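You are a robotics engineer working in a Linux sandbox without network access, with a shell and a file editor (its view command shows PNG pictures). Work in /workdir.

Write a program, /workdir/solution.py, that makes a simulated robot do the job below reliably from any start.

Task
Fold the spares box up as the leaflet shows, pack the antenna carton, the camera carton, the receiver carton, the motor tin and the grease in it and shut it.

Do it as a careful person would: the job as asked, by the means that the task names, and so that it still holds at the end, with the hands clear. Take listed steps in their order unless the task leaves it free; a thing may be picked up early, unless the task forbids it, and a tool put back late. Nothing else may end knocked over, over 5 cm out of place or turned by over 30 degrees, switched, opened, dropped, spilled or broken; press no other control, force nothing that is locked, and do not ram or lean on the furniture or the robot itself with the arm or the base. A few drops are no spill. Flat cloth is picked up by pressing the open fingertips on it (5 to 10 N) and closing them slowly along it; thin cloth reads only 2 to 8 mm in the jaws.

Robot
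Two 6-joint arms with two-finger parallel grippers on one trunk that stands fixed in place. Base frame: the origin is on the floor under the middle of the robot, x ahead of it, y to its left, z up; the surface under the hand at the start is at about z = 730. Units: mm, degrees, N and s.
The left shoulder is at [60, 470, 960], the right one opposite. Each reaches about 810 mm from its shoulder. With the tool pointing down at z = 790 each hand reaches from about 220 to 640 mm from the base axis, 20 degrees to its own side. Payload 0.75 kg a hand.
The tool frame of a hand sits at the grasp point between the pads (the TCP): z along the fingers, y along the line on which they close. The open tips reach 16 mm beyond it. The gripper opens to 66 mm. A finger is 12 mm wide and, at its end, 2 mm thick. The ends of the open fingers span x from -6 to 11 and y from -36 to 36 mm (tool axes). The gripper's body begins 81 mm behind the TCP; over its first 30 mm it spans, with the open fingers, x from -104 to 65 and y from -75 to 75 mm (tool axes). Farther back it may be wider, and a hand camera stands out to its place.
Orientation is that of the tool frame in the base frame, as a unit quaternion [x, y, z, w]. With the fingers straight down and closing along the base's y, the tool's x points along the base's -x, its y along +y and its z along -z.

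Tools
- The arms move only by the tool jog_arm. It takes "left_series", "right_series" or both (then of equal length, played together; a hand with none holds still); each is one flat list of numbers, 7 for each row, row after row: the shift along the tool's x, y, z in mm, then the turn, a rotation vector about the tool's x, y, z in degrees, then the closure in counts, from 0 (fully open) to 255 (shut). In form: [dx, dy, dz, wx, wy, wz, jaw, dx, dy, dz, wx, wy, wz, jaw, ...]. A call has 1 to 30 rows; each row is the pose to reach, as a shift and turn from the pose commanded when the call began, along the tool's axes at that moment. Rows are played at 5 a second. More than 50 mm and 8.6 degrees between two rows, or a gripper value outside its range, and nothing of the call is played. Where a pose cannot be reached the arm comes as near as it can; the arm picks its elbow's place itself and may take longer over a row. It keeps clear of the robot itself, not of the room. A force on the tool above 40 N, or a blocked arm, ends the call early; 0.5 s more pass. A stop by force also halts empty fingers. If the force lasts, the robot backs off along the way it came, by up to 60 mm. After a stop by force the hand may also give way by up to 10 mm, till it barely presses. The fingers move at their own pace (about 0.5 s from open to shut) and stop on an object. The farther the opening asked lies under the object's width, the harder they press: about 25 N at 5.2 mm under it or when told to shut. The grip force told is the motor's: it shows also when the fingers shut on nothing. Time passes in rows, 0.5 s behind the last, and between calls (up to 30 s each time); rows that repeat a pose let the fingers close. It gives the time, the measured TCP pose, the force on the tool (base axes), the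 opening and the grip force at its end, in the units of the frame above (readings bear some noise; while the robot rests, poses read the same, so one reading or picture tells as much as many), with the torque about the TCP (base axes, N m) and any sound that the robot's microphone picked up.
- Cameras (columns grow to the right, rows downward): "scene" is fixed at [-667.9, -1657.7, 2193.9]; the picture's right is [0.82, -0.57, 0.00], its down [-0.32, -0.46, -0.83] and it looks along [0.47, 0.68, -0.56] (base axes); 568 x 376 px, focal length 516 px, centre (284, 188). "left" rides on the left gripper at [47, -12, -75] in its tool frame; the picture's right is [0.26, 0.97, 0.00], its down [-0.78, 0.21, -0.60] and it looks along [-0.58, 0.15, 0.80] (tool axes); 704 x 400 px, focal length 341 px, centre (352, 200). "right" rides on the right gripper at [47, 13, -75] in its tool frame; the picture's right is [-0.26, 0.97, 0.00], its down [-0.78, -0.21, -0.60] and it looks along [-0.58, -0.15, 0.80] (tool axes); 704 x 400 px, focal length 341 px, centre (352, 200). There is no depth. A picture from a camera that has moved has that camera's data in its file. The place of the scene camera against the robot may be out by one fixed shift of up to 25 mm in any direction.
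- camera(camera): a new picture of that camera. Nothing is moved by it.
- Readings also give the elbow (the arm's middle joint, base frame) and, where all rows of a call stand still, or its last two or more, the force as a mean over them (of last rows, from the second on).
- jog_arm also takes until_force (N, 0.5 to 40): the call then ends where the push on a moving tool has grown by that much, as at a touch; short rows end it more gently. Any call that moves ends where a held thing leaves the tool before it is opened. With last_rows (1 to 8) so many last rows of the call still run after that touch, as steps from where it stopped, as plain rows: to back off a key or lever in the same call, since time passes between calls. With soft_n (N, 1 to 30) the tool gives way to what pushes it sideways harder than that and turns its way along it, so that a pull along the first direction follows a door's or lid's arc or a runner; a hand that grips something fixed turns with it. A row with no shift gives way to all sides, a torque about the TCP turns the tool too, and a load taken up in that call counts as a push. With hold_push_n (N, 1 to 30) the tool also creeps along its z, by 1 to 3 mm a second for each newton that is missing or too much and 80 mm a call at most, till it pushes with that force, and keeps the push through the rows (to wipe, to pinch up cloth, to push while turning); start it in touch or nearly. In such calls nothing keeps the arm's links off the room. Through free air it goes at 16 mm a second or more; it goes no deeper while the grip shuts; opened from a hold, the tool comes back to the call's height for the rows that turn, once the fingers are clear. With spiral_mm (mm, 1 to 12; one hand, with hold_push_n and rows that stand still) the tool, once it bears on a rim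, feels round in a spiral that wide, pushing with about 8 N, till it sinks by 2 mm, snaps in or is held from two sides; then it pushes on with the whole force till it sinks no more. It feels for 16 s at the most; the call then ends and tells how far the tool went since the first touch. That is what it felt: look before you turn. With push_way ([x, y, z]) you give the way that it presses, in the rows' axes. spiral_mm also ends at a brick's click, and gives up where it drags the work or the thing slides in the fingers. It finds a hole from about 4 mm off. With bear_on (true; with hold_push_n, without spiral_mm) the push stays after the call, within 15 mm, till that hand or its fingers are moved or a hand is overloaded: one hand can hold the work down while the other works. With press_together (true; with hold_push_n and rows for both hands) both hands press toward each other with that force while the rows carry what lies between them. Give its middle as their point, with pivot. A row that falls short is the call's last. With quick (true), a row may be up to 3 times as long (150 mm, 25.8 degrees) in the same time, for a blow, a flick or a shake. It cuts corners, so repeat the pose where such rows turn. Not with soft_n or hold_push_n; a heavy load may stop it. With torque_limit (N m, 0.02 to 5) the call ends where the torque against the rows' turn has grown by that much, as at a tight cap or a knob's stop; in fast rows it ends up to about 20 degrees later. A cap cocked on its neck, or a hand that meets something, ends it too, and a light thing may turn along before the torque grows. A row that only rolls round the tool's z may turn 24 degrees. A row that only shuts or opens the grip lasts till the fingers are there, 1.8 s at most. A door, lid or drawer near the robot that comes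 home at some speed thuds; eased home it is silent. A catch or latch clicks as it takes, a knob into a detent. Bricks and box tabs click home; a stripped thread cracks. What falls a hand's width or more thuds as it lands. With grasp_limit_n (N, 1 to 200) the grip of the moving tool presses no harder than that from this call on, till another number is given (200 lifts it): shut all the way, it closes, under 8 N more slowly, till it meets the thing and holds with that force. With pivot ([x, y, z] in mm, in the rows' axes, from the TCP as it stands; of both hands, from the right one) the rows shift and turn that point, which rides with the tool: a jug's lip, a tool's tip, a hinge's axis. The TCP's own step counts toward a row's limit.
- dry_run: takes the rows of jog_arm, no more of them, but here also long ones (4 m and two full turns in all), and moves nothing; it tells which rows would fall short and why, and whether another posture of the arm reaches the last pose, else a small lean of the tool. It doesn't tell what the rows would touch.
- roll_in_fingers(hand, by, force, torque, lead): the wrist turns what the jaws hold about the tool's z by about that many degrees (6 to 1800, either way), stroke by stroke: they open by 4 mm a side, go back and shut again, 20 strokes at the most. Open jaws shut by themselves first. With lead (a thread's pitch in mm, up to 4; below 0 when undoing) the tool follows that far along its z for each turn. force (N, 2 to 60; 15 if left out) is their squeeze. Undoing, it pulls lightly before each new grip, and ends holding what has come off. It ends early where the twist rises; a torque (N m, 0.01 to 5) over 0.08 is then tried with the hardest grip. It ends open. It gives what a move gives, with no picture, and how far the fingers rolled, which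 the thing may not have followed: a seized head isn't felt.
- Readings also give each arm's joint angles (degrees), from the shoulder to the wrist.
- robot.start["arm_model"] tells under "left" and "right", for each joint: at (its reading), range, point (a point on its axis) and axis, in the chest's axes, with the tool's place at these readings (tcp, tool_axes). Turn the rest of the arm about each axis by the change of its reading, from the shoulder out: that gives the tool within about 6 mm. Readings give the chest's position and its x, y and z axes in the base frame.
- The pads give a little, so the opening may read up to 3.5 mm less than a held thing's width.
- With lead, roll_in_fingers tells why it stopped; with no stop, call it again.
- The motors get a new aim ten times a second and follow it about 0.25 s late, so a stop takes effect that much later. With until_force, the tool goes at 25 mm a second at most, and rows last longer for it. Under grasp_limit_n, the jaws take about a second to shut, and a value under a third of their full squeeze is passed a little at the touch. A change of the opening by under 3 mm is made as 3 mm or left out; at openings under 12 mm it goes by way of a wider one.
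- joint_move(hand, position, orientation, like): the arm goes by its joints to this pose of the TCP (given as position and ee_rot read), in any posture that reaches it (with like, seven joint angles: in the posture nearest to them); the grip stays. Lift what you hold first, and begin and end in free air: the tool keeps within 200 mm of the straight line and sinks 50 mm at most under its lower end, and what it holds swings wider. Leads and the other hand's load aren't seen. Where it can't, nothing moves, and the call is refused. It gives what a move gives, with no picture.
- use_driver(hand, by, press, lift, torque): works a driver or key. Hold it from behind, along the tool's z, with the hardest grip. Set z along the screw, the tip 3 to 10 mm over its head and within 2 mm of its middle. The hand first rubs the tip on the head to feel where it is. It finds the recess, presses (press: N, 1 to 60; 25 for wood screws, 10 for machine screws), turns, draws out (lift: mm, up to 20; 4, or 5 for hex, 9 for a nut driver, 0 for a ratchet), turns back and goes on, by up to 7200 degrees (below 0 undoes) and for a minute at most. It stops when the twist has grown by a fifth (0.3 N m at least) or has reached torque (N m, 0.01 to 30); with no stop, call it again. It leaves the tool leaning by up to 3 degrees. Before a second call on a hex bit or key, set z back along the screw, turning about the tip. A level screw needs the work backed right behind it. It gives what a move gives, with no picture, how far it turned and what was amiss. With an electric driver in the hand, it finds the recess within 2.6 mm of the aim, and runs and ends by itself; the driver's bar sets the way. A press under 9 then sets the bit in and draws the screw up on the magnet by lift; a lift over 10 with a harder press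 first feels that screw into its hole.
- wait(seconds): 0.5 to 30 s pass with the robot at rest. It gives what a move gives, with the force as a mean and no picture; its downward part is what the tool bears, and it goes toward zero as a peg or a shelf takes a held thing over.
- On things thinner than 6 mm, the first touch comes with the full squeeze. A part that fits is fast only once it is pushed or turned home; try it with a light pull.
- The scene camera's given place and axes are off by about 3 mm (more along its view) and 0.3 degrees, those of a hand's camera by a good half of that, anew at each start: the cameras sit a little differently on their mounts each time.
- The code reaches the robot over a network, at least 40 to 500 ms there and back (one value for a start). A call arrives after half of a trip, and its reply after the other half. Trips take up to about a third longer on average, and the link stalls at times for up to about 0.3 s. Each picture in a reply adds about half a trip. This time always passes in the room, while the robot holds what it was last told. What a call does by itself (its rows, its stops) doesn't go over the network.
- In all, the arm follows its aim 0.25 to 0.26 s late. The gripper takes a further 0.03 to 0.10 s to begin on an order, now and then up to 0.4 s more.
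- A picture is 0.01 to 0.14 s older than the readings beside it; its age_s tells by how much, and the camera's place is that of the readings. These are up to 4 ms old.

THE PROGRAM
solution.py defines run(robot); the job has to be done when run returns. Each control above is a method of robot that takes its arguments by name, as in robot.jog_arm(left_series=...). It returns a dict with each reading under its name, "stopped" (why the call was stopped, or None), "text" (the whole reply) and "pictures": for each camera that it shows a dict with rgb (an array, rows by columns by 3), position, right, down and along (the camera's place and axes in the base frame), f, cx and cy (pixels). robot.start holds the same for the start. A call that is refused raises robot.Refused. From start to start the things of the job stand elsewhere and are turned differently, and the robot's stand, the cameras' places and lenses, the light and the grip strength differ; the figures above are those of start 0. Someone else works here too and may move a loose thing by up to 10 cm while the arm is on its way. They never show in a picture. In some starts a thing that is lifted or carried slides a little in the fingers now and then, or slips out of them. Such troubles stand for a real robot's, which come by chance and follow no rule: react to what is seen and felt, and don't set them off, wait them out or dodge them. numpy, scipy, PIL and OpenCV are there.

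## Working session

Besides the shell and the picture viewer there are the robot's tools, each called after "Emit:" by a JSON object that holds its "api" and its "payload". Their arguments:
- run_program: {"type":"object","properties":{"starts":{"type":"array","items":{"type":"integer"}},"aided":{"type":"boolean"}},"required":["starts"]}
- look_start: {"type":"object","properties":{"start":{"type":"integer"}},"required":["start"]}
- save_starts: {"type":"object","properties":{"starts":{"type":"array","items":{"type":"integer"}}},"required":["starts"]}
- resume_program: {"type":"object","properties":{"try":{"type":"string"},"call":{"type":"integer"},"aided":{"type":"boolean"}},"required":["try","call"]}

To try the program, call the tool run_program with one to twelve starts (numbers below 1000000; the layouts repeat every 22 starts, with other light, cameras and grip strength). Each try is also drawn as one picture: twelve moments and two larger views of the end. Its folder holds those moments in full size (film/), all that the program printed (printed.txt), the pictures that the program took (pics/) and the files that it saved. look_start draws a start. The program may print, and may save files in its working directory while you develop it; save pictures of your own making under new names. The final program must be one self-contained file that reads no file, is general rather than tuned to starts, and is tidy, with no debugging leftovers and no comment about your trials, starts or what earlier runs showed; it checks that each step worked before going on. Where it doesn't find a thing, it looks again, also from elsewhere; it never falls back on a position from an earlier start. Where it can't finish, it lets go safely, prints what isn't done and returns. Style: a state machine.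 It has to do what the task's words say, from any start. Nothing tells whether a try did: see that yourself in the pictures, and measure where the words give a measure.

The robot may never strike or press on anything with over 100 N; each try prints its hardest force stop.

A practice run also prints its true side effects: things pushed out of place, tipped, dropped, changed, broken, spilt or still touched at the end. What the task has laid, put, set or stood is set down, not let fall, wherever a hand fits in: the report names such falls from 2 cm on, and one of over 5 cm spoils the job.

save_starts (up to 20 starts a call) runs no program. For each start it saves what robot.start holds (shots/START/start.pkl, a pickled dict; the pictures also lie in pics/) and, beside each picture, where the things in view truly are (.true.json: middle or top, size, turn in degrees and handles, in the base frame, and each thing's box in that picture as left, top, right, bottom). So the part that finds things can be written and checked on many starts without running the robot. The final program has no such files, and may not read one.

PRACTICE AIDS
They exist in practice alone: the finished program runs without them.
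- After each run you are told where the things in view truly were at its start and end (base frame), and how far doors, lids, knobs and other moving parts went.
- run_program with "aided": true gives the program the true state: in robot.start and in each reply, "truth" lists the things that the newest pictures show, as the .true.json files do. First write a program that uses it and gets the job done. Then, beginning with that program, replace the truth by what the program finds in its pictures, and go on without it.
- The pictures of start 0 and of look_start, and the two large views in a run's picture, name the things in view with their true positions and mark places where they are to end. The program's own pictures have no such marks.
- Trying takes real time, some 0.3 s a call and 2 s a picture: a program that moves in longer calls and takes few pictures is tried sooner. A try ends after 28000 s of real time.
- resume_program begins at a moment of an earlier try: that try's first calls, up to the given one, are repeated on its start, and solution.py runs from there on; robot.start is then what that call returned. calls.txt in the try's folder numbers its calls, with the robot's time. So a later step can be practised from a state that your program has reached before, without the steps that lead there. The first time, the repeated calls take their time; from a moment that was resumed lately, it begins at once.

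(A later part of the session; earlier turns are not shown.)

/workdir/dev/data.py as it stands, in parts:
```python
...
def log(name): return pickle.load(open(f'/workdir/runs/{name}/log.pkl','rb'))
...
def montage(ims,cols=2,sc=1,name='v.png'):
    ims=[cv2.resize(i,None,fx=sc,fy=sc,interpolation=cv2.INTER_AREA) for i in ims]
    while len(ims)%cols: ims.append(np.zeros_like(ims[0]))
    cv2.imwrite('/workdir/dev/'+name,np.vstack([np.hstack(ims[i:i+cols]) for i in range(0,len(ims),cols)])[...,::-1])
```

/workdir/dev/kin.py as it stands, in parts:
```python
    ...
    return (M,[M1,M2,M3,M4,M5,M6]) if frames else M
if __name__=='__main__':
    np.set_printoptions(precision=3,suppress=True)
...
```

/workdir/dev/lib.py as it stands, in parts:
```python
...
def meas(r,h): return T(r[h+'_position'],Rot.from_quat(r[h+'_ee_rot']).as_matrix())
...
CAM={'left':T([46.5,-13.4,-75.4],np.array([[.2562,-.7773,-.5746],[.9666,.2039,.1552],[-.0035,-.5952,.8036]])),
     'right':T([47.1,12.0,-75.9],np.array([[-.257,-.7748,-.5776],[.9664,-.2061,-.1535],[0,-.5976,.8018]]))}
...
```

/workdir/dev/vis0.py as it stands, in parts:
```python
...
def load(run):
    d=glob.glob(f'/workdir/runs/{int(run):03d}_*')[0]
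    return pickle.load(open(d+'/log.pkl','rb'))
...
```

```bash
cd /workdir/dev; cat > /tmp/m2.py <<'E'
import sys; sys.path.insert(0,'/workdir/dev')
from data import *
np.set_printoptions(precision=2,suppress=True,linewidth=200)
F=[o for o in pickle.load(open('/tmp/fits.pkl','rb')) if o['call']>0]
logs={s:log(f'053_start{s}') for s in {o['s'] for o in F}}
def sk(v): return np.array([[0,-v[2],v[1]],[v[2],0,-v[0]],[-v[1],v[0],0]])
k=np.pi/180
for o in F:
    h=o['h']; J=jac(h,o['q']); o['J']=np.vstack([J[:3]*k,J[3:]]); H=o['H']; R=H[:3,:3]
    c=(H@o['mount'])[:3,3]; p=H[:3,3]
    o['Jc']=np.block([[R,-sk(p-c)@R*k],[np.zeros((3,3)),R]])
    o['Jb']=np.block([[np.eye(3),-sk(p-SH[h])*k],[np.zeros((3,3)),np.eye(3)]])
    o['JB']=np.block([[np.eye(3),-sk(p-o['B'][:3,3])*k],[np.zeros((3,3)),np.eye(3)]])[:,[0,1,5]]
    L=logs[o['s']]; e=[e for e in L if e['n']==o['call']][0]
    o['lag']=ik(h,e['cmd'][h],o['q'])-o['q']
    qs=[ik(h,meas(x['last'],h),o['q']) for x in L if x['n']<o['call']]
    dq=np.zeros(6)
    for a,b in zip(qs,qs[1:]): dq=np.clip(dq+(b-a)/0.3,-1,1)
    o['dir']=dq
    M,Fr=fk(h,o['q'],True); s=-1 if h=='left' else 1
    ax=[s*Fr[0][:3,2],Fr[1][:3,1],Fr[2][:3,1],s*Fr[3][:3,0],Fr[4][:3,1],s*Fr[5][:3,0]]
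    coms=[(1,0.79,ap(Fr[1],[20,0,206])),(2,0.32,ap(Fr[2],[105,0,0])),(3,0.41,ap(Fr[3],[-50,0,0])),(4,0.115,ap(Fr[4],[47,0,10])),(5,0.75,ap(M,[-12,0,-85]))]
    o['tau']=np.array([sum(m*9.81*np.cross(cc-Fr[j][:3,3],[0,0,-1])@ax[j]/1000 for jj,m,cc in coms if jj>=j) for j in range(6)])
def fit(parts,glob,extra=(0.2,0.2,0.2,0.03,0.03,0.03),show=False):
    keys=sorted({(o['s'],o['h']) for o in F}); n1=sum(len(sg) for _,sg in parts); ng=sum(len(sg) for _,sg in glob)
    N=n1*len(keys)+ng; A=np.diag(1/np.concatenate([np.concatenate([sg for _,sg in parts])]*len(keys)+[sg for _,sg in glob])**2); b=np.zeros(N); Xs=[]
    for o in F:
        X=np.zeros((6,N)); i=keys.index((o['s'],o['h']))*n1
        X[:,i:i+n1]=np.hstack([f(o) for f,_ in parts])
        if glob: X[:,N-ng:]=np.hstack([f(o) for f,_ in glob])
        W=np.linalg.inv(o['cov']*0.5+np.diag(extra)**2); A+=X.T@W@X; b+=X.T@W@o['d']; Xs.append((X,W))
    x=np.linalg.solve(A,b); Ai=np.linalg.inv(A); chi=[]; loo=[]
    for o,(X,W) in zip(F,Xs):
        r=o['d']-X@x; chi.append(r@W@r); Hm=X@Ai@X.T@W; o['r']=r; o['loo']=np.linalg.solve(np.eye(6)-Hm,r)
        if o['call']>10 and np.sqrt(np.trace(o['cov'][:3,:3]))<1.2: loo.append(o['loo'])
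    ev=sum(chi)+x@np.diag(np.diag(A-sum(X.T@W@X for X,W in Xs)))@x+np.linalg.slogdet(A)[1]-np.log(np.diag(A-sum(X.T@W@X for X,W in Xs))).sum()
    print(f'chi {np.mean(chi):.1f} ev {ev:.0f} loo rms',np.sqrt(np.mean(np.square(loo),0)),len(loo),'glob',x[N-ng:] if ng else '')
    if show:
        for i,kk in enumerate(keys): print('  ',kk,x[i*n1:(i+1)*n1])
    return x
a=np.array
OFF=(lambda o:o['J'],a([2,1.5,1.5,3,3,3.])); CAM=(lambda o:o['Jc'],a([1,1,1.5,.15,.15,.15])); BOX=(lambda o:o['JB'],a([.3,.3,.15]))
BASE=(lambda o:o['Jb'],a([2,2,2,.3,.3,.01]))
TAU=(lambda o:o['J']*o['tau'],a([1,1,1,3,3,3.])); DIR=(lambda o:o['J']*o['dir'],np.ones(6)*.3); LAG=(lambda o:o['J']*o['lag'],np.ones(6)*.5); SG=(lambda o:o['J']*np.tanh(o['tau']/0.03),np.ones(6)*.5)
if __name__=='__main__':
  for name,p,g in [('off',[OFF],[]),('cam',[OFF,CAM,BOX],[]),('base',[OFF,CAM,BOX,BASE],[]),('tau',[OFF,CAM,BOX],[TAU]),('dir',[OFF,CAM,BOX],[DIR]),('lag',[OFF,CAM,BOX],[LAG]),('sg',[OFF,CAM,BOX],[SG]),('all',[OFF,CAM,BOX],[TAU,DIR,SG]),('all+base',[OFF,CAM,BOX,BASE],[TAU,DIR,SG])]:
    print(name,end=' '); fit(p,g)
  fit([OFF,CAM,BOX],[TAU,DIR,SG],show=True)
E
python /tmp/m2.py
```

```text
off chi 111.2 ev 16775 loo rms [1.59 2.18 1.5  0.29 0.29 0.17] 66 glob 
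cam chi 19.1 ev 4428 loo rms [0.75 0.82 0.85 0.2  0.16 0.1 ] 66 glob 
base chi 10.3 ev 2873 loo rms [0.54 0.75 0.68 0.16 0.14 0.08] 66 glob 
tau chi 16.7 ev 4032 loo rms [0.79 0.8  0.81 0.18 0.16 0.09] 66 glob [ 0.    0.04 -0.15  0.17  0.03 -0.13]
dir chi 16.8 ev 4067 loo rms [0.71 0.8  0.85 0.19 0.16 0.1 ] 66 glob [ 0.02  0.07  0.04 -0.    0.04  0.02]
lag chi 18.7 ev 4415 loo rms [0.78 0.82 0.87 0.2  0.16 0.1 ] 66 glob [0.08 0.02 0.01 0.01 0.05 0.05]
sg chi 19.1 ev 4446 loo rms [0.76 0.82 0.85 0.2  0.16 0.1 ] 66 glob [ 0.   -0.11  0.02  0.   -0.01 -0.02]
all chi 15.5 ev 3915 loo rms [0.74 0.78 0.81 0.18 0.16 0.1 ] 66 glob [ 0.    0.04 -0.12  0.21 -0.14 -0.39  0.03  0.02  0.03  0.    0.06  0.02  0.   -0.4   0.35 -0.02  0.06  0.02]
all+base chi 7.7 ev 2594 loo rms [0.47 0.61 0.63 0.13 0.14 0.08] 66 glob [ 0.    0.03 -0.13  0.03 -0.04 -0.04  0.02  0.02  0.04 -0.    0.08  0.    0.   -0.31  0.23  0.    0.04 -0.01]
chi 15.5 ev 3915 loo rms [0.74 0.78 0.81 0.18 0.16 0.1 ] 66 glob [ 0.    0.04 -0.12  0.21 -0.14 -0.39  0.03  0.02  0.03  0.    0.06  0.02  0.   -0.4   0.35 -0.02  0.06  0.02]
   (0, 'left') [ 0.39 -0.41  0.64 -1.   -0.55 -0.66 -0.36  0.34  2.74 -0.04 -0.25 -0.    0.15 -0.32  0.19]
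   (0, 'right') [-0.15 -0.46  0.71  1.01 -1.05  1.63  1.76  0.83 -0.75 -0.01 -0.28  0.   -0.63 -0.95 -0.23]
   (3, 'left') [ 0.93 -0.37  0.11 -0.7  -0.91 -3.37 -1.17  1.65 -0.43  0.05  0.01 -0.02 -1.48  0.98  0.74]
   (3, 'right') [-0.89 -0.36 -0.16  2.15  2.19 -0.61 -1.17  1.57 -1.01  0.08 -0.2  -0.04 -0.64 -1.79  0.59]
   (8, 'left') [-0.58 -0.3   0.19  3.19 -1.42 -2.29  0.73 -1.59 -2.14  0.15 -0.34  0.04 -2.05  2.39  0.66]
   (8, 'right') [ 0.53 -0.4   0.47 -1.69 -0.01  0.11  1.35 -0.46  2.2   0.18  0.01  0.01  0.29  0.66  0.05]
   (11, 'left') [-1.41 -0.16 -0.07  2.62  2.64  1.   -1.68  0.5   4.24  0.17  0.07 -0.    0.61 -0.23 -0.77]
   (11, 'right') [ 0.62 -0.32  0.84 -0.65 -2.36 -2.19  3.22  2.52  0.91  0.17 -0.11 -0.04 -0.68 -0.52 -1.  ]
   (17, 'left') [ 0.91 -0.01 -0.19 -1.93  0.03  0.22  2.45 -1.29  0.52 -0.06 -0.    0.01  0.   -0.25  0.28]
   (17, 'right') [-2.03 -0.58  0.37  4.65  1.71 -2.14 -0.62 -2.09  0.95 -0.27 -0.11  0.04 -0.5  -1.53  0.71]
   (19, 'left') [-0.07 -0.22  0.44 -0.05 -0.05 -3.25  2.02 -0.56 -1.26  0.01 -0.11  0.01 -0.17  0.1   0.2 ]
   (19, 'right') [ 0.41  0.   -0.23 -1.59  1.11 -0.04 -1.   -0.7   3.98 -0.01 -0.05  0.01  0.29  0.69 -0.13]
```

```bash
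cd /workdir/dev; cat > /tmp/m3.py <<'E'
import sys; sys.path.insert(0,'/tmp')
from m2 import *
from scipy.optimize import minimize
comp={}
for o in F:
    h=o['h']; M,Fr=fk(h,o['q'],True); p=o['H'][:3,3]; C={}
    for j in range(6):
        C[f'off{j}']=o['J'][:,[j]]
        C[f'gain{j}']=o['J'][:,[j]]*o['q'][j]/57.3
        C[f'tau{j}']=o['J'][:,[j]]*o['tau'][j]
        C[f'dir{j}']=o['J'][:,[j]]*o['dir'][j]
        C[f'ecc{j}']=o['J'][:,[j]]*np.array([np.cos(o['q'][j]*k),np.sin(o['q'][j]*k)])
    for j,G in enumerate([T(SH[h])]+Fr[:5]+[M]):
        R=G[:3,:3]; C[f'tr{j}']=np.vstack([R,0*R]); C[f'rot{j}']=np.vstack([-sk(p-G[:3,3])@R*k,R])
    C['camt']=o['Jc'][:,:3]; C['camr']=o['Jc'][:,3:]
    o['C']=C
names=list(F[0]['C']); keys=sorted({(o['s'],o['h']) for o in F})
from scipy.linalg import block_diag,cho_factor,cho_solve
G=[]
for kk in keys:
    os_=[o for o in F if (o['s'],o['h'])==kk]; y=np.concatenate([o['d'] for o in os_]); Ks=[]
    for n in names: X=np.vstack([o['C'][n] for o in os_]); Ks.append(X@X.T)
    for j in range(6): Ks.append(block_diag(*[np.outer(o['J'][:,j],o['J'][:,j]) for o in os_]))
    Ks.append(block_diag(*[o['cov'] for o in os_]))
    X=np.vstack([o['JB']*[.3,.3,.15] for o in os_])
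    G.append((y,np.array(Ks),X@X.T+np.eye(len(y))*1e-4))
names+= [f'noise{j}' for j in range(6)]+['cov']
def f(th):
    v=np.exp(2*th); L=0; g=0
    for y,Ks,K0 in G:
        K=K0+np.tensordot(v,Ks,1); c=cho_factor(K); Ki=cho_solve(c,np.eye(len(y))); al=Ki@y
        L+=y@al+2*np.log(np.diag(c[0])).sum(); g=g+2*v*np.einsum('ij,nij->n',Ki-np.outer(al,al),Ks)
    return L,g
r=minimize(f,np.full(len(names),np.log(0.3)),jac=True,method='L-BFGS-B',bounds=[(-6,2)]*len(names))
print(r.fun); print({n:round(float(np.exp(t)),3) for n,t in zip(names,r.x) if t>-4.5})
E
python /tmp/m3.py
```

```text
-1068.385236117046
{'off0': 0.549, 'tau0': 0.3, 'ecc0': 0.082, 'off1': 0.162, 'gain1': 0.072, 'ecc1': 0.114, 'off2': 0.32, 'off3': 2.081, 'tau3': 0.111, 'off4': 1.463, 'tau4': 0.012, 'dir4': 0.025, 'ecc4': 0.018, 'off5': 1.795, 'tr0': 3.892, 'rot0': 0.296, 'tr1': 0.326, 'rot1': 0.068, 'tr2': 1.369, 'rot2': 0.046, 'tr3': 1.482, 'rot3': 0.039, 'rot4': 0.02, 'tr5': 0.387, 'rot5': 0.08, 'tr6': 1.147, 'rot6': 0.141, 'camt': 1.147, 'noise0': 0.012, 'cov': 0.803}
```

```bash
cd /workdir/runs; for d in 053_*; do echo $d $(stat -c %y $d/solution.py | cut -c12-19) $(stat -c %y $d/im_002_left.png | cut -c12-19) $(stat -c %y $d/log.pkl| cut -c12-19) $(tail -1 $d/calls.txt); done; ls 053_start0 | head -50 | tr '\n' ' '; echo; tail -3 051_start6/calls.txt; cat 010_start6/solution.py; cat 050_start6/solution.py; cat 037_start6/solution.py 038_start6/solution.py
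```

```text
053_start0 18:31:56 18:32:02 18:33:35 83 82.6 s jog_arm
053_start11 18:32:19 18:32:22 18:33:51 83 82.3 s jog_arm
053_start17 18:32:19 18:32:23 18:33:55 83 89.4 s jog_arm
053_start19 18:31:56 18:32:00 18:33:52 83 106.7 s jog_arm
053_start3 18:31:56 18:32:00 18:33:38 83 91.4 s jog_arm
053_start8 18:31:56 18:32:00 18:33:47 83 103.5 s jog_arm
calls.txt film film.png im_000_left.png im_000_right.png im_000_scene.png im_002_left.png im_003_right.png im_005_left.png im_006_right.png im_008_left.png im_009_right.png im_013_left.png im_017_left.png im_021_left.png im_025_left.png im_029_left.png im_033_left.png im_037_left.png im_041_left.png im_045_left.png im_050_right.png im_054_right.png im_058_right.png im_062_right.png im_066_right.png im_070_right.png im_074_right.png im_078_right.png im_082_right.png log.pkl pics printed.txt solution.py 
457 922.2 s camera
458 922.5 s camera
459 922.8 s camera
import sys; sys.path.insert(0,'/workdir/dev')
from ops import *
def run(robot):
    b=Mover(robot)
    try:
        for h in HANDS: b.home(h,rest(h))
        move_item(b,'left','receiver carton',(500,380))
        move_item(b,'left','camera carton',(490,300))
        b.play(left=rest('left'))
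        move_item(b,'right','motor tin',(440,-330))
        move_item(b,'right','grease',(510,-330))
        B=b.box()
        hold(b,'left',B,0,-45,N=6)
        M=b.arm['left']['M']
        b.play(left=W(T([10,-60,0])@M,None,[0,-3,-6]),step=6,tag='drag')
        unhold(b,'left'); b.look('scene')
        B=b.box(); hold(b,'left',B,0,-45); B=b.box()
        fold(b,'right',B,0,86,45.5,150,dbg=True,look=True)
        b.look('right')
    finally: b.save()
import sys; sys.path.insert(0,'/workdir/dev')
from ops2 import *
def run(robot):
    b=Mover(robot,('049_start6',432))
    try:
        F=b.box()@T(R=Rz(-90))
        h='left'; G=hinge(F,h,0,62); f=Finger(b,h,G)
        def P(bw,lid,lean,ft=0,r=98,gap=0,back=0,fy=0):
            p=lidpt(bw,lid,r+16,2+back)-16*dirn(max(bw+lid,113-lean))
            Fv=ft*dirn(bw+lid+90)+[fy,0]
            return W(place(G,h,[0,*p],Rx(lean)@DOWN,(3,gap/2+1,16)),gap,vec(G,h,[0,*Fv]))
        def seq(K,sub=3):
            K=np.array(K,float); return [K[i]+(K[i+1]-K[i])*t/sub for i in range(len(K)-1) for t in range(1,sub+1)]
        b.reach(left=[f.w(-200,120,40,gap=0),P(14,0,52,back=10)])
        f.play([P(*k) for k in seq([[20,2,52,0,98,0],[45,10,52,1,98,0],[70,12,52,1.5,98,0],[84,14,52,2,80,30],[86,22,54,3,52,64],[90,45,53,4,52,64]])],3,'sweep',step=10)
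        def C(lid,ft=5,fy=4):
            a=lidpt(90,lid,52,2); c=np.array([-2.5,32]); d=a-c
            lean=np.degrees(np.arctan2(d[1],d[0])); gap=np.linalg.norm(d)-2
            return W(place(G,h,[0,*a],Rx(lean)@DOWN,(3,gap/2+1,16)),gap,vec(G,h,[0,*(ft*dirn(lid+180)+[fy,0])]))
        f.play([C(l) for l in (50,55,60,64)],2,'clamp',step=10)
        G2=hinge(F,'right',0,0); g=Finger(b,'right',G2)
        def K(lid,fl,ft,off=2,rho=22):
            p=lidpt(90,lid,112.7,0)+rho*dirn(90+lid+fl)-off*dirn(180+lid+fl); Fv=ft*dirn(180+lid+fl)
            return g.w(62-p[0],p[1],45,-Fv[0],Fv[1],0)
        b.play(step=10,tag='to flap',right=[g.w(-80,36,42,gap=0),g.w(-92,75,45,gap=0),K(64,62,0,10)],left=C(64,5,1))
        b.play(step=6,tag='push flap',right=[K(64,62,0),K(64,85,3),K(64,110,6)],left=[C(64,5,1),C(64,5,4),C(64,5,8)])
        b.play(step=6,tag='tuck',right=[K(70,108,6),K(77,102,6)],left=[C(70,5,8),C(77,6,8)])
        b.play(step=6,tag='release',right=[K(77,90,0),K(77,90,0,20)],left=[C(77,7,4),C(77,7,3)])
        b.look('scene')
        b.play(step=6,tag='down',left=[C(84,9,3),C(90,12,3)])
        b.play(step=6,tag='down',left=[C(90,17,3)],hold=2)
        b.look('scene')
    finally: b.save()
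import sys; sys.path.insert(0,'/workdir/dev')
from ops2 import *
def run(robot):
    b=Mover(robot,('033_start6',249))
    try:
        h='right'; G=hinge(b.box()@T(R=Rz(-90)),h,0,61.5); f=Finger(b,h,G)
        def B(y,z,lean,gap,fy=0,fz=0,x=0):
            return W(place(G,h,[x,y,z],Rx(lean)@DOWN,(3,gap/2+1,16)),gap,vec(G,h,[0,fy,fz]))
        def go(tag,*ws,**kw):
            r=f.play(list(ws),0,tag,step=5,**kw); print('     ',fmt(f.at()),r['right_grasp_force'],[b.things['spares box '+n]['now'] for n in ('front wall','wall top','inner wall')], r['text'][-100:] if 'click' in r['text'] else '')
        for N in (18,12,8):
            go(f'lim{N}',*[B(5,6,1,0)]*4,opts=dict(grasp_limit_n=N))
        go('open',B(16,8,2,24),B(16,8,2,24),B(16,14,2,24),opts=dict(grasp_limit_n=200))
        go('touch',B(10,14,2,24,-3,0),B(10,14,2,24,-3,0))
        go('push',B(9,14,2,24,-10,0),B(9,14,2,24,-10,0))
        go('push',B(9,14,2,24,-16,0),B(9,14,2,24,-16,0))
        go('push',B(9,14,2,24,-16,-8),B(9,14,2,24,-16,-8))
        go('push',B(9,14,2,24,-16,-14),B(9,14,2,24,-16,-14))
        go('off',B(9,12,2,24),B(16,12,2,24),B(16,60,2,24))
    finally: b.save()
import sys; sys.path.insert(0,'/workdir/dev')
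from ops2 import *
def run(robot):
    b=Mover(robot,('037_start6',259))
    try:
        h='right'; G=hinge(b.box()@T(R=Rz(-90)),h,0,61.5); f=Finger(b,h,G)
        def B(y,z,lean,gap,fy=0,fz=0,x=0):
            return W(place(G,h,[x,y,z],Rx(lean)@DOWN,(3,gap/2+1,16)),gap,vec(G,h,[0,fy,fz]))
        def go(tag,*ws,**kw):
            r=f.play(list(ws),0,tag,step=5,**kw); print('     ',fmt(f.at()),r['right_grasp_force'],[b.things['spares box '+n]['now'] for n in ('front wall','wall top','inner wall')], r['text'][-100:] if 'click' in r['text'] else '')
        y=7
        go('over',B(y,60,0,0),B(y,60,0,0),B(y,53,0,0))
        for N in (4,8,13,20):
            go('press',B(y,49,0,0,0,-N),B(y,49,0,0,0,-N))
        go('off',B(y,50,0,0),B(y,70,0,0))
        unhold(b,'left'); b.wait(3)
        go('x',B(y,90,0,0))
    finally: b.save()
```

```bash
cd /workdir/runs; for n in 018 024 025 026 027 028 030 031 033 034 036 039 040 041 047 048 049; do echo "## $n"; sed -n '4,$p' ${n}_start6/solution.py | grep -v '^    try:\|finally'; done | cut -c1-260
```

```text
## 018
    b=Mover(robot,('017_start6',151))
        hold(b,'left',b.box(),170,-18,N=18,lean=34)
        h='right'; G=hinge(b.box(),h,174,80.5)
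        y,z0=lift2(b,h,G,36.5,lean=10,push=17,dbg=1)
        sweep2(b,h,G,36.5,172,y,z0,gapend=14,dbg=4)
## 024
    b=Mover(robot,('010_start6',55))
        h='right'; G=hinge(b.box(),h,0,86)
        y,z0=lift2(b,h,G,45.5,lean=10,push=14)
        sweep2(b,h,G,45.5,174,y,z0,gapend=14,dbg=2,need=4)
        b.look('right')
## 025
    b=Mover(robot,('024_start6',78))
        ear(b,'right',b.box(),1,top=156)
        b.play(turn=8,right=T([300,-200,880],Rz(150)@DOWN))
        ear(b,'right',b.box(),-1,top=156,dbg=6)
        b.look('right')
## 026
    b.play(**{h:UPZ(b.pose(h),30)}); b.play(turn=8,**{h:rest(h)})
def run(robot):
    b=Mover(robot,('025_start6',96))
        away(b,'right'); unhold(b,'left'); away(b,'left')
        hold(b,'right',b.box(),0,-35,N=14,lean=25)
        h='left'; G=hinge(b.box(),h,0,86)
        y,z0=lift2(b,h,G,45.5,lean=10,push=14)
        sweep2(b,h,G,45.5,174,y,z0,gapend=14,need=4)
        ear(b,h,b.box(),1)
        b.play(turn=8,left=T([300,200,880],Rz(-150)@DOWN))
        ear(b,h,b.box(),-1)
        away(b,h); unhold(b,'right'); away(b,'right')
        for h in ('left','right'):
            o=OTHER[h]
            hold(b,o,b.box(),170,-18,N=18,lean=34)
            G=hinge(b.box(),h,174,80.5)
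            y,z0=lift2(b,h,G,36.5,lean=10,push=17)
            sweep2(b,h,G,36.5,172,y,z0,gapend=14)
            away(b,h); unhold(b,o); away(b,o)
        turnbox(b,'left',T([335,-30,730],Rz(90)))
        away(b,'left')
        F=b.box()@T(R=Rz(-90))
        hold(b,'left',F,0,-30,N=18,lean=34)
        h='right'; G=hinge(b.box()@T(R=Rz(-90)),h,0,61.5)
        y,z0=lift2(b,h,G,95.5,top=40,lean=10,push=9,need=3)
        sweep2(b,h,G,95.5,88,y,z0,r2=74,need=2.5)
        crease_inner(b,h,G,top=90)
        roll3(b,h,G,dbg=1,fw=82)
## 027
    b=Mover(robot,('026_start6',153))
        away(b,'left'); unhold(b,'right'); away(b,'right')
        turnbox(b,'right',T([312,0,730])); away(b,'right')
        for h in ('right',):
            o=OTHER[h]
            hold(b,o,b.box(),170,-18,N=17,lean=34)
            G=hinge(b.box(),h,174,80.5)
            y,z0=lift2(b,h,G,36.5,lean=10,push=16)
            sweep2(b,h,G,36.5,172,y,z0,gapend=14)
            away(b,h); unhold(b,o); away(b,o)
        turnbox(b,'left',T([335,-30,730],Rz(90)))
        away(b,'left')
        F=b.box()@T(R=Rz(-90))
        hold(b,'left',F,0,-30,N=17,lean=34)
        h='right'; G=hinge(b.box()@T(R=Rz(-90)),h,0,61.5)
        y,z0=lift2(b,h,G,95.5,top=40,lean=10,push=9,need=3)
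        sweep2(b,h,G,95.5,88,y,z0,r2=74,need=2.5)
        crease_inner(b,h,G,top=90)
        roll3(b,h,G,dbg=1,fw=82)
## 028
    b=Mover(robot,('026_start6',153))
        away(b,'left'); unhold(b,'right'); away(b,'right')
        b.home('right',rest('right')); b.arm['right']['res']*=0; turnbox(b,'right',T([312,0,730])); away(b,'right')
        for h in ('right',):
            o=OTHER[h]
            hold(b,o,b.box(),170,-18,N=17,lean=34)
            G=hinge(b.box(),h,174,80.5)
            y,z0=lift2(b,h,G,36.5,lean=10,push=16)
            sweep2(b,h,G,36.5,172,y,z0,gapend=14)
            away(b,h); unhold(b,o); away(b,o)
        turnbox(b,'left',T([335,-30,730],Rz(90)))
        away(b,'left')
        F=b.box()@T(R=Rz(-90))
        hold(b,'left',F,0,-30,N=17,lean=34)
        h='right'; G=hinge(b.box()@T(R=Rz(-90)),h,0,61.5)
        y,z0=lift2(b,h,G,95.5,top=40,lean=10,push=9,need=3)
        sweep2(b,h,G,95.5,88,y,z0,r2=74,need=2.5)
        crease_inner(b,h,G,top=90)
        roll3(b,h,G,dbg=1,fw=82)
## 030
    b=Mover(robot,('028_start6',212))
        h='right'; G=hinge(b.box()@T(R=Rz(-90)),h,0,61.5)
        crease_top(b,h,G,dbg=4)
        roll4(b,h,G,[[30,42,0,26,15,0,0,54],[82,55,3,26,15,3,0,54],[84,75,10,26,15,2,-5,54],[86,80,25,26,12,1,-8,52],[88,82,45,27,10,0,-8,46],[89,85,65,28,6,0,-6,34],[90,88,82,30,3,0,-2,14]],dbg=1)
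## 031
    b=Mover(robot,('030_start6',233))
        h='right'; G=hinge(b.box()@T(R=Rz(-90)),h,0,61.5); f=Finger(b,h,G)
        def B(y,z,lean,gap,fy=0,fz=0):
            return W(place(G,h,[0,y,z],Rx(lean)@DOWN,(3,gap/2+1,16)),gap,vec(G,h,[0,fy,fz]))
        for t in b.things.values():
            if 'wall' in t['name']: print({k:v for k,v in t.items() if k!='box'})
        def go(tag,*ws,**kw):
            r=f.play(list(ws),0,tag,step=5,**kw); print('     ',fmt(f.at()),r['right_grasp_force'],[b.things['spares box '+n]['now'] for n in ('front wall','wall top','inner wall')])
        go('loosen',B(22,17,2,22),B(22,17,2,22))
        go('down',B(24,9,2,26),B(24,9,2,26))
        go('squeeze',*[B(5.5,9,2,0)]*4)
        go('up',B(5.5,9,2,0,0,6),B(5.5,9,2,0,0,6))
        go('pull',B(5.5,9,2,0,-6,6),B(5.5,9,2,0,-6,6))
        go('pull',B(5.5,9,2,0,-12,0),B(5.5,9,2,0,-12,0))
        go('lean',B(5.5,9,10,0,-6,0),B(5.5,9,10,0,-6,0))
        go('lean',B(5.5,9,-6,0,-6,0),B(5.5,9,-6,0,-6,0))
        go('lean',B(5.5,9,2,0,0,0),B(5.5,9,2,0,0,0))
## 033
    b=Mover(robot,('032_start6',246))
        h='right'; G=hinge(b.box()@T(R=Rz(-90)),h,0,61.5); f=Finger(b,h,G)
        def B(y,z,lean,gap,fy=0,fz=0,x=0):
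            return W(place(G,h,[x,y,z],Rx(lean)@DOWN,(3,gap/2+1,16)),gap,vec(G,h,[0,fy,fz]))
        def go(tag,*ws,**kw):
            r=f.play(list(ws),0,tag,step=5,**kw); print('     ',fmt(f.at()),r['right_grasp_force'],[b.things['spares box '+n]['now'] for n in ('front wall','wall top','inner wall')], r['text'][-100:] if 'click' in r['text'] else '')
        go('down',B(16,6,1,24),B(16,6,1,24))
        go('squeeze',*[B(5,6,1,0)]*4)
        go('pull',*[B(5,6,1,0,-5,0)]*2)
        go('open',B(16,8,2,24),B(16,8,2,24),B(16,60,2,24))
        go('over',B(5,60,0,0),B(5,60,0,0),B(5,52,0,0))
        go('press',B(5,49,0,0,0,-6),B(5,49,0,0,0,-6))
        go('press',B(5,49,0,0,0,-12),B(5,49,0,0,0,-12))
        go('press',B(5,49,0,0,0,-18),B(5,49,0,0,0,-18))
        go('off',B(5,49,0,0),B(5,90,0,0))
## 034
    b=Mover(robot,('033_start6',255))
        B=b.box()
        away(b,'right'); unhold(b,'left')
        for tgt,pos in (([-54,46,3],[40,30,95]),([-54,-46,3],[30,-30,110])):
            M=lookat('left',ap(B,pos),ap(B,tgt),np.array([0,0,1.]))
            print(fmt(M[:3,3]),fmt(M[:3,2],2),ik('left',M))
            M=lookat('left',ap(B,pos),ap(B,tgt),np.array([-1,0,0.]))
            print(fmt(M[:3,3]),fmt(M[:3,2],2),ik('left',M))
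        for v,yaw,z in ((46,-60,60),(-20,-75,60)):
            M=tip(ap(B,[0,v,z]),Rz(yaw)@Ry(-35)@DOWN)
            b.play(left=W(M,66),turn=8); b.look('left')
## 036
    b=Mover(robot,('033_start6',250))
        B=b.box()
        def st(): print('   ',[b.things['spares box '+n]['now'] for n in ('front wall','wall top','inner wall')],b.things['spares box']['centre'],b.things['spares box']['tilt'])
        b.play(right=W(tip(ap(B,[-75,-46,75]),DOWN),66))
        b.play(right=tip(ap(B,[-62,-46,55]),Rz(-90)@Ry(-12)@DOWN),turn=8); b.look('right'); st()
        for N in (12,8,4,0):
            b.play(left=[W(None,None,[0,0,-N])]*2,tag=f'N{N}'); st()
        M=b.arm['left']['M']
        for z in (2,4,8):
            b.play(left=[W(UPZ(M,z))]*2,tag=f'z{z}'); st()
## 039
    b=Mover(robot,('038_start6',268))
        away(b,'right')
        carry(b,'left',T([290,0,730]))
        F=b.box()
        hold(b,'left',F,170,-18,N=18,lean=34)
        G=hinge(F,'right',174,80.5)
        y,z0=lift2(b,'right',G,36.5,lean=14,push=15,need=6)
        if b.things['spares box right lid wing']['now']<10: y,z0=lift2(b,'right',G,36.5,lean=14,push=15,need=6)
        sweep2(b,'right',G,36.5,172,y,z0,gapend=14,need=5)
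        away(b,'right'); unhold(b,'left'); away(b,'left')
        carry(b,'right',T([335,-110,730],Rz(90)),'right')
        F=b.box()@T(R=Rz(-90))
        hold(b,'right',F,35,188,N=18,lean=34)
        G=hinge(F,'left',-30,220)
        y,z0=lift2(b,'left',G,37,lean=14,push=16,need=7)
## 040
    b=Mover(robot,('039_start6',308))
        away(b,'left'); unhold(b,'right'); away(b,'right')
        carry(b,'right',T([335,-110,730],Rz(90)),'right')
        F=b.box()@T(R=Rz(-90))
        hold(b,'right',F,0,180,N=16,lean=34)
        G=hinge(F,'left',0,220)
        sweep3(b,'left',G,37,172,need=7,dbg=4)
        away(b,'left'); unhold(b,'right'); away(b,'right')
        carry(b,'right',T([335,-20,730],Rz(90)),'right')
        b.look('scene')
## 041
    b=Mover(robot,('040_start6',332))
        away(b,'left'); unhold(b,'right'); away(b,'right')
        carry(b,'right',T([335,-20,730],Rz(90)),'right')
        F=b.box()@T(R=Rz(-90))
        stop(b,'right',F)
        h='left'; G=hinge(F,h,0,62); f=Finger(b,h,G)
        def A(a,r,lean,ft,fr=0):
            c,s_=cs(a); return f.w(-r*c-2*s_,1.5+r*s_-2*c,lean,ft*s_+fr*c,ft*c-fr*s_,0)
        b.reach(**{h:[f.w(-200,60,33,gap=0),f.w(-195,2,33,gap=0)]})
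        f.play([f.w(-165,2,33,gap=0),f.w(-160,2,33,3,0,gap=0)],0,'touch',step=6)
        f.play([A(a,np.interp(a,[0,10,50,90],[159,156,140,90]),np.interp(a,[40,90],[33,42]),2,3*(a<20)) for a in np.arange(3,91,4.35)],3,'raise',step=10)
        def Lw(a,r,lean,ft,fr=0):
            c,s_=cs(a); return f.w(r*s_-2*c,47+r*c+2*s_,lean,ft*c-fr*s_,-ft*s_-fr*c,0)
        f.play([Lw(a,np.interp(a,[0,60,90],[43,55,65]),np.interp(a,[0,60],[42,30]),6) for a in np.arange(5,91,5.)],2,'lid',step=10)
        b.look('scene')
## 047
    b=Mover(robot,('045_start6',354))
        B=b.box()
        b.play(left=UPZ(b.pose('left'),30)@T([0,0,0]))
        b.play(left=T([30,60,0])@b.pose('left'))
        squeeze_ear(b,'left',B,-1,lean=16)
        F=b.box()@T(R=Rz(-90))
        h='left'; G=hinge(F,h,0,62)
        b.play(turn=8,left=rest('left'))
        pull_back(b,h,G,fl0=62,fl1=55,top=50,dbg=3)
## 048
    b=Mover(robot,('047_start6',359))
        b.play(turn=8,left=rest('left'))
        unhold(b,'right'); away(b,'right')
        for i,it in enumerate(LAYOUT):
            pack(b,*it)
            if i==1: away(b,'left')
        b.play(right=UPZ(b.pose('right'),30)); b.look('right')
## 049
    b=Mover(robot,('048_start6',418))
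        away(b,'right')
        F=b.box()@T(R=Rz(-90))
        stop(b,'right',F,z=36,lean=40)
        F=b.box()@T(R=Rz(-90))
        h='left'; G=hinge(F,h,0,62)
        pull_back(b,h,G,fl0=62,fl1=55,top=56,dbg=3)
        f=Finger(b,h,G)
        def P(bw,lid,lean,ft=0,back=0):
            p=lidpt(bw,lid,114,1.5+back)-16*dirn(max(bw+lid,113-lean))
            return f.w(*p,lean,*(ft*dirn(bw+lid+90)),0)
        b.reach(left=[f.w(-200,120,40,gap=0),P(14,0,52,0,10)])
        K=np.array([[20,2,52,0],[45,10,50,1],[70,15,42,1.5],[86,25,35,2],[88,45,35,2],[89,56,35,2]])
        f.play([P(*(K[i]+(K[i+1]-K[i])*t/3)) for i in range(len(K)-1) for t in (1,2,3)],3,'sweep',step=10)
```

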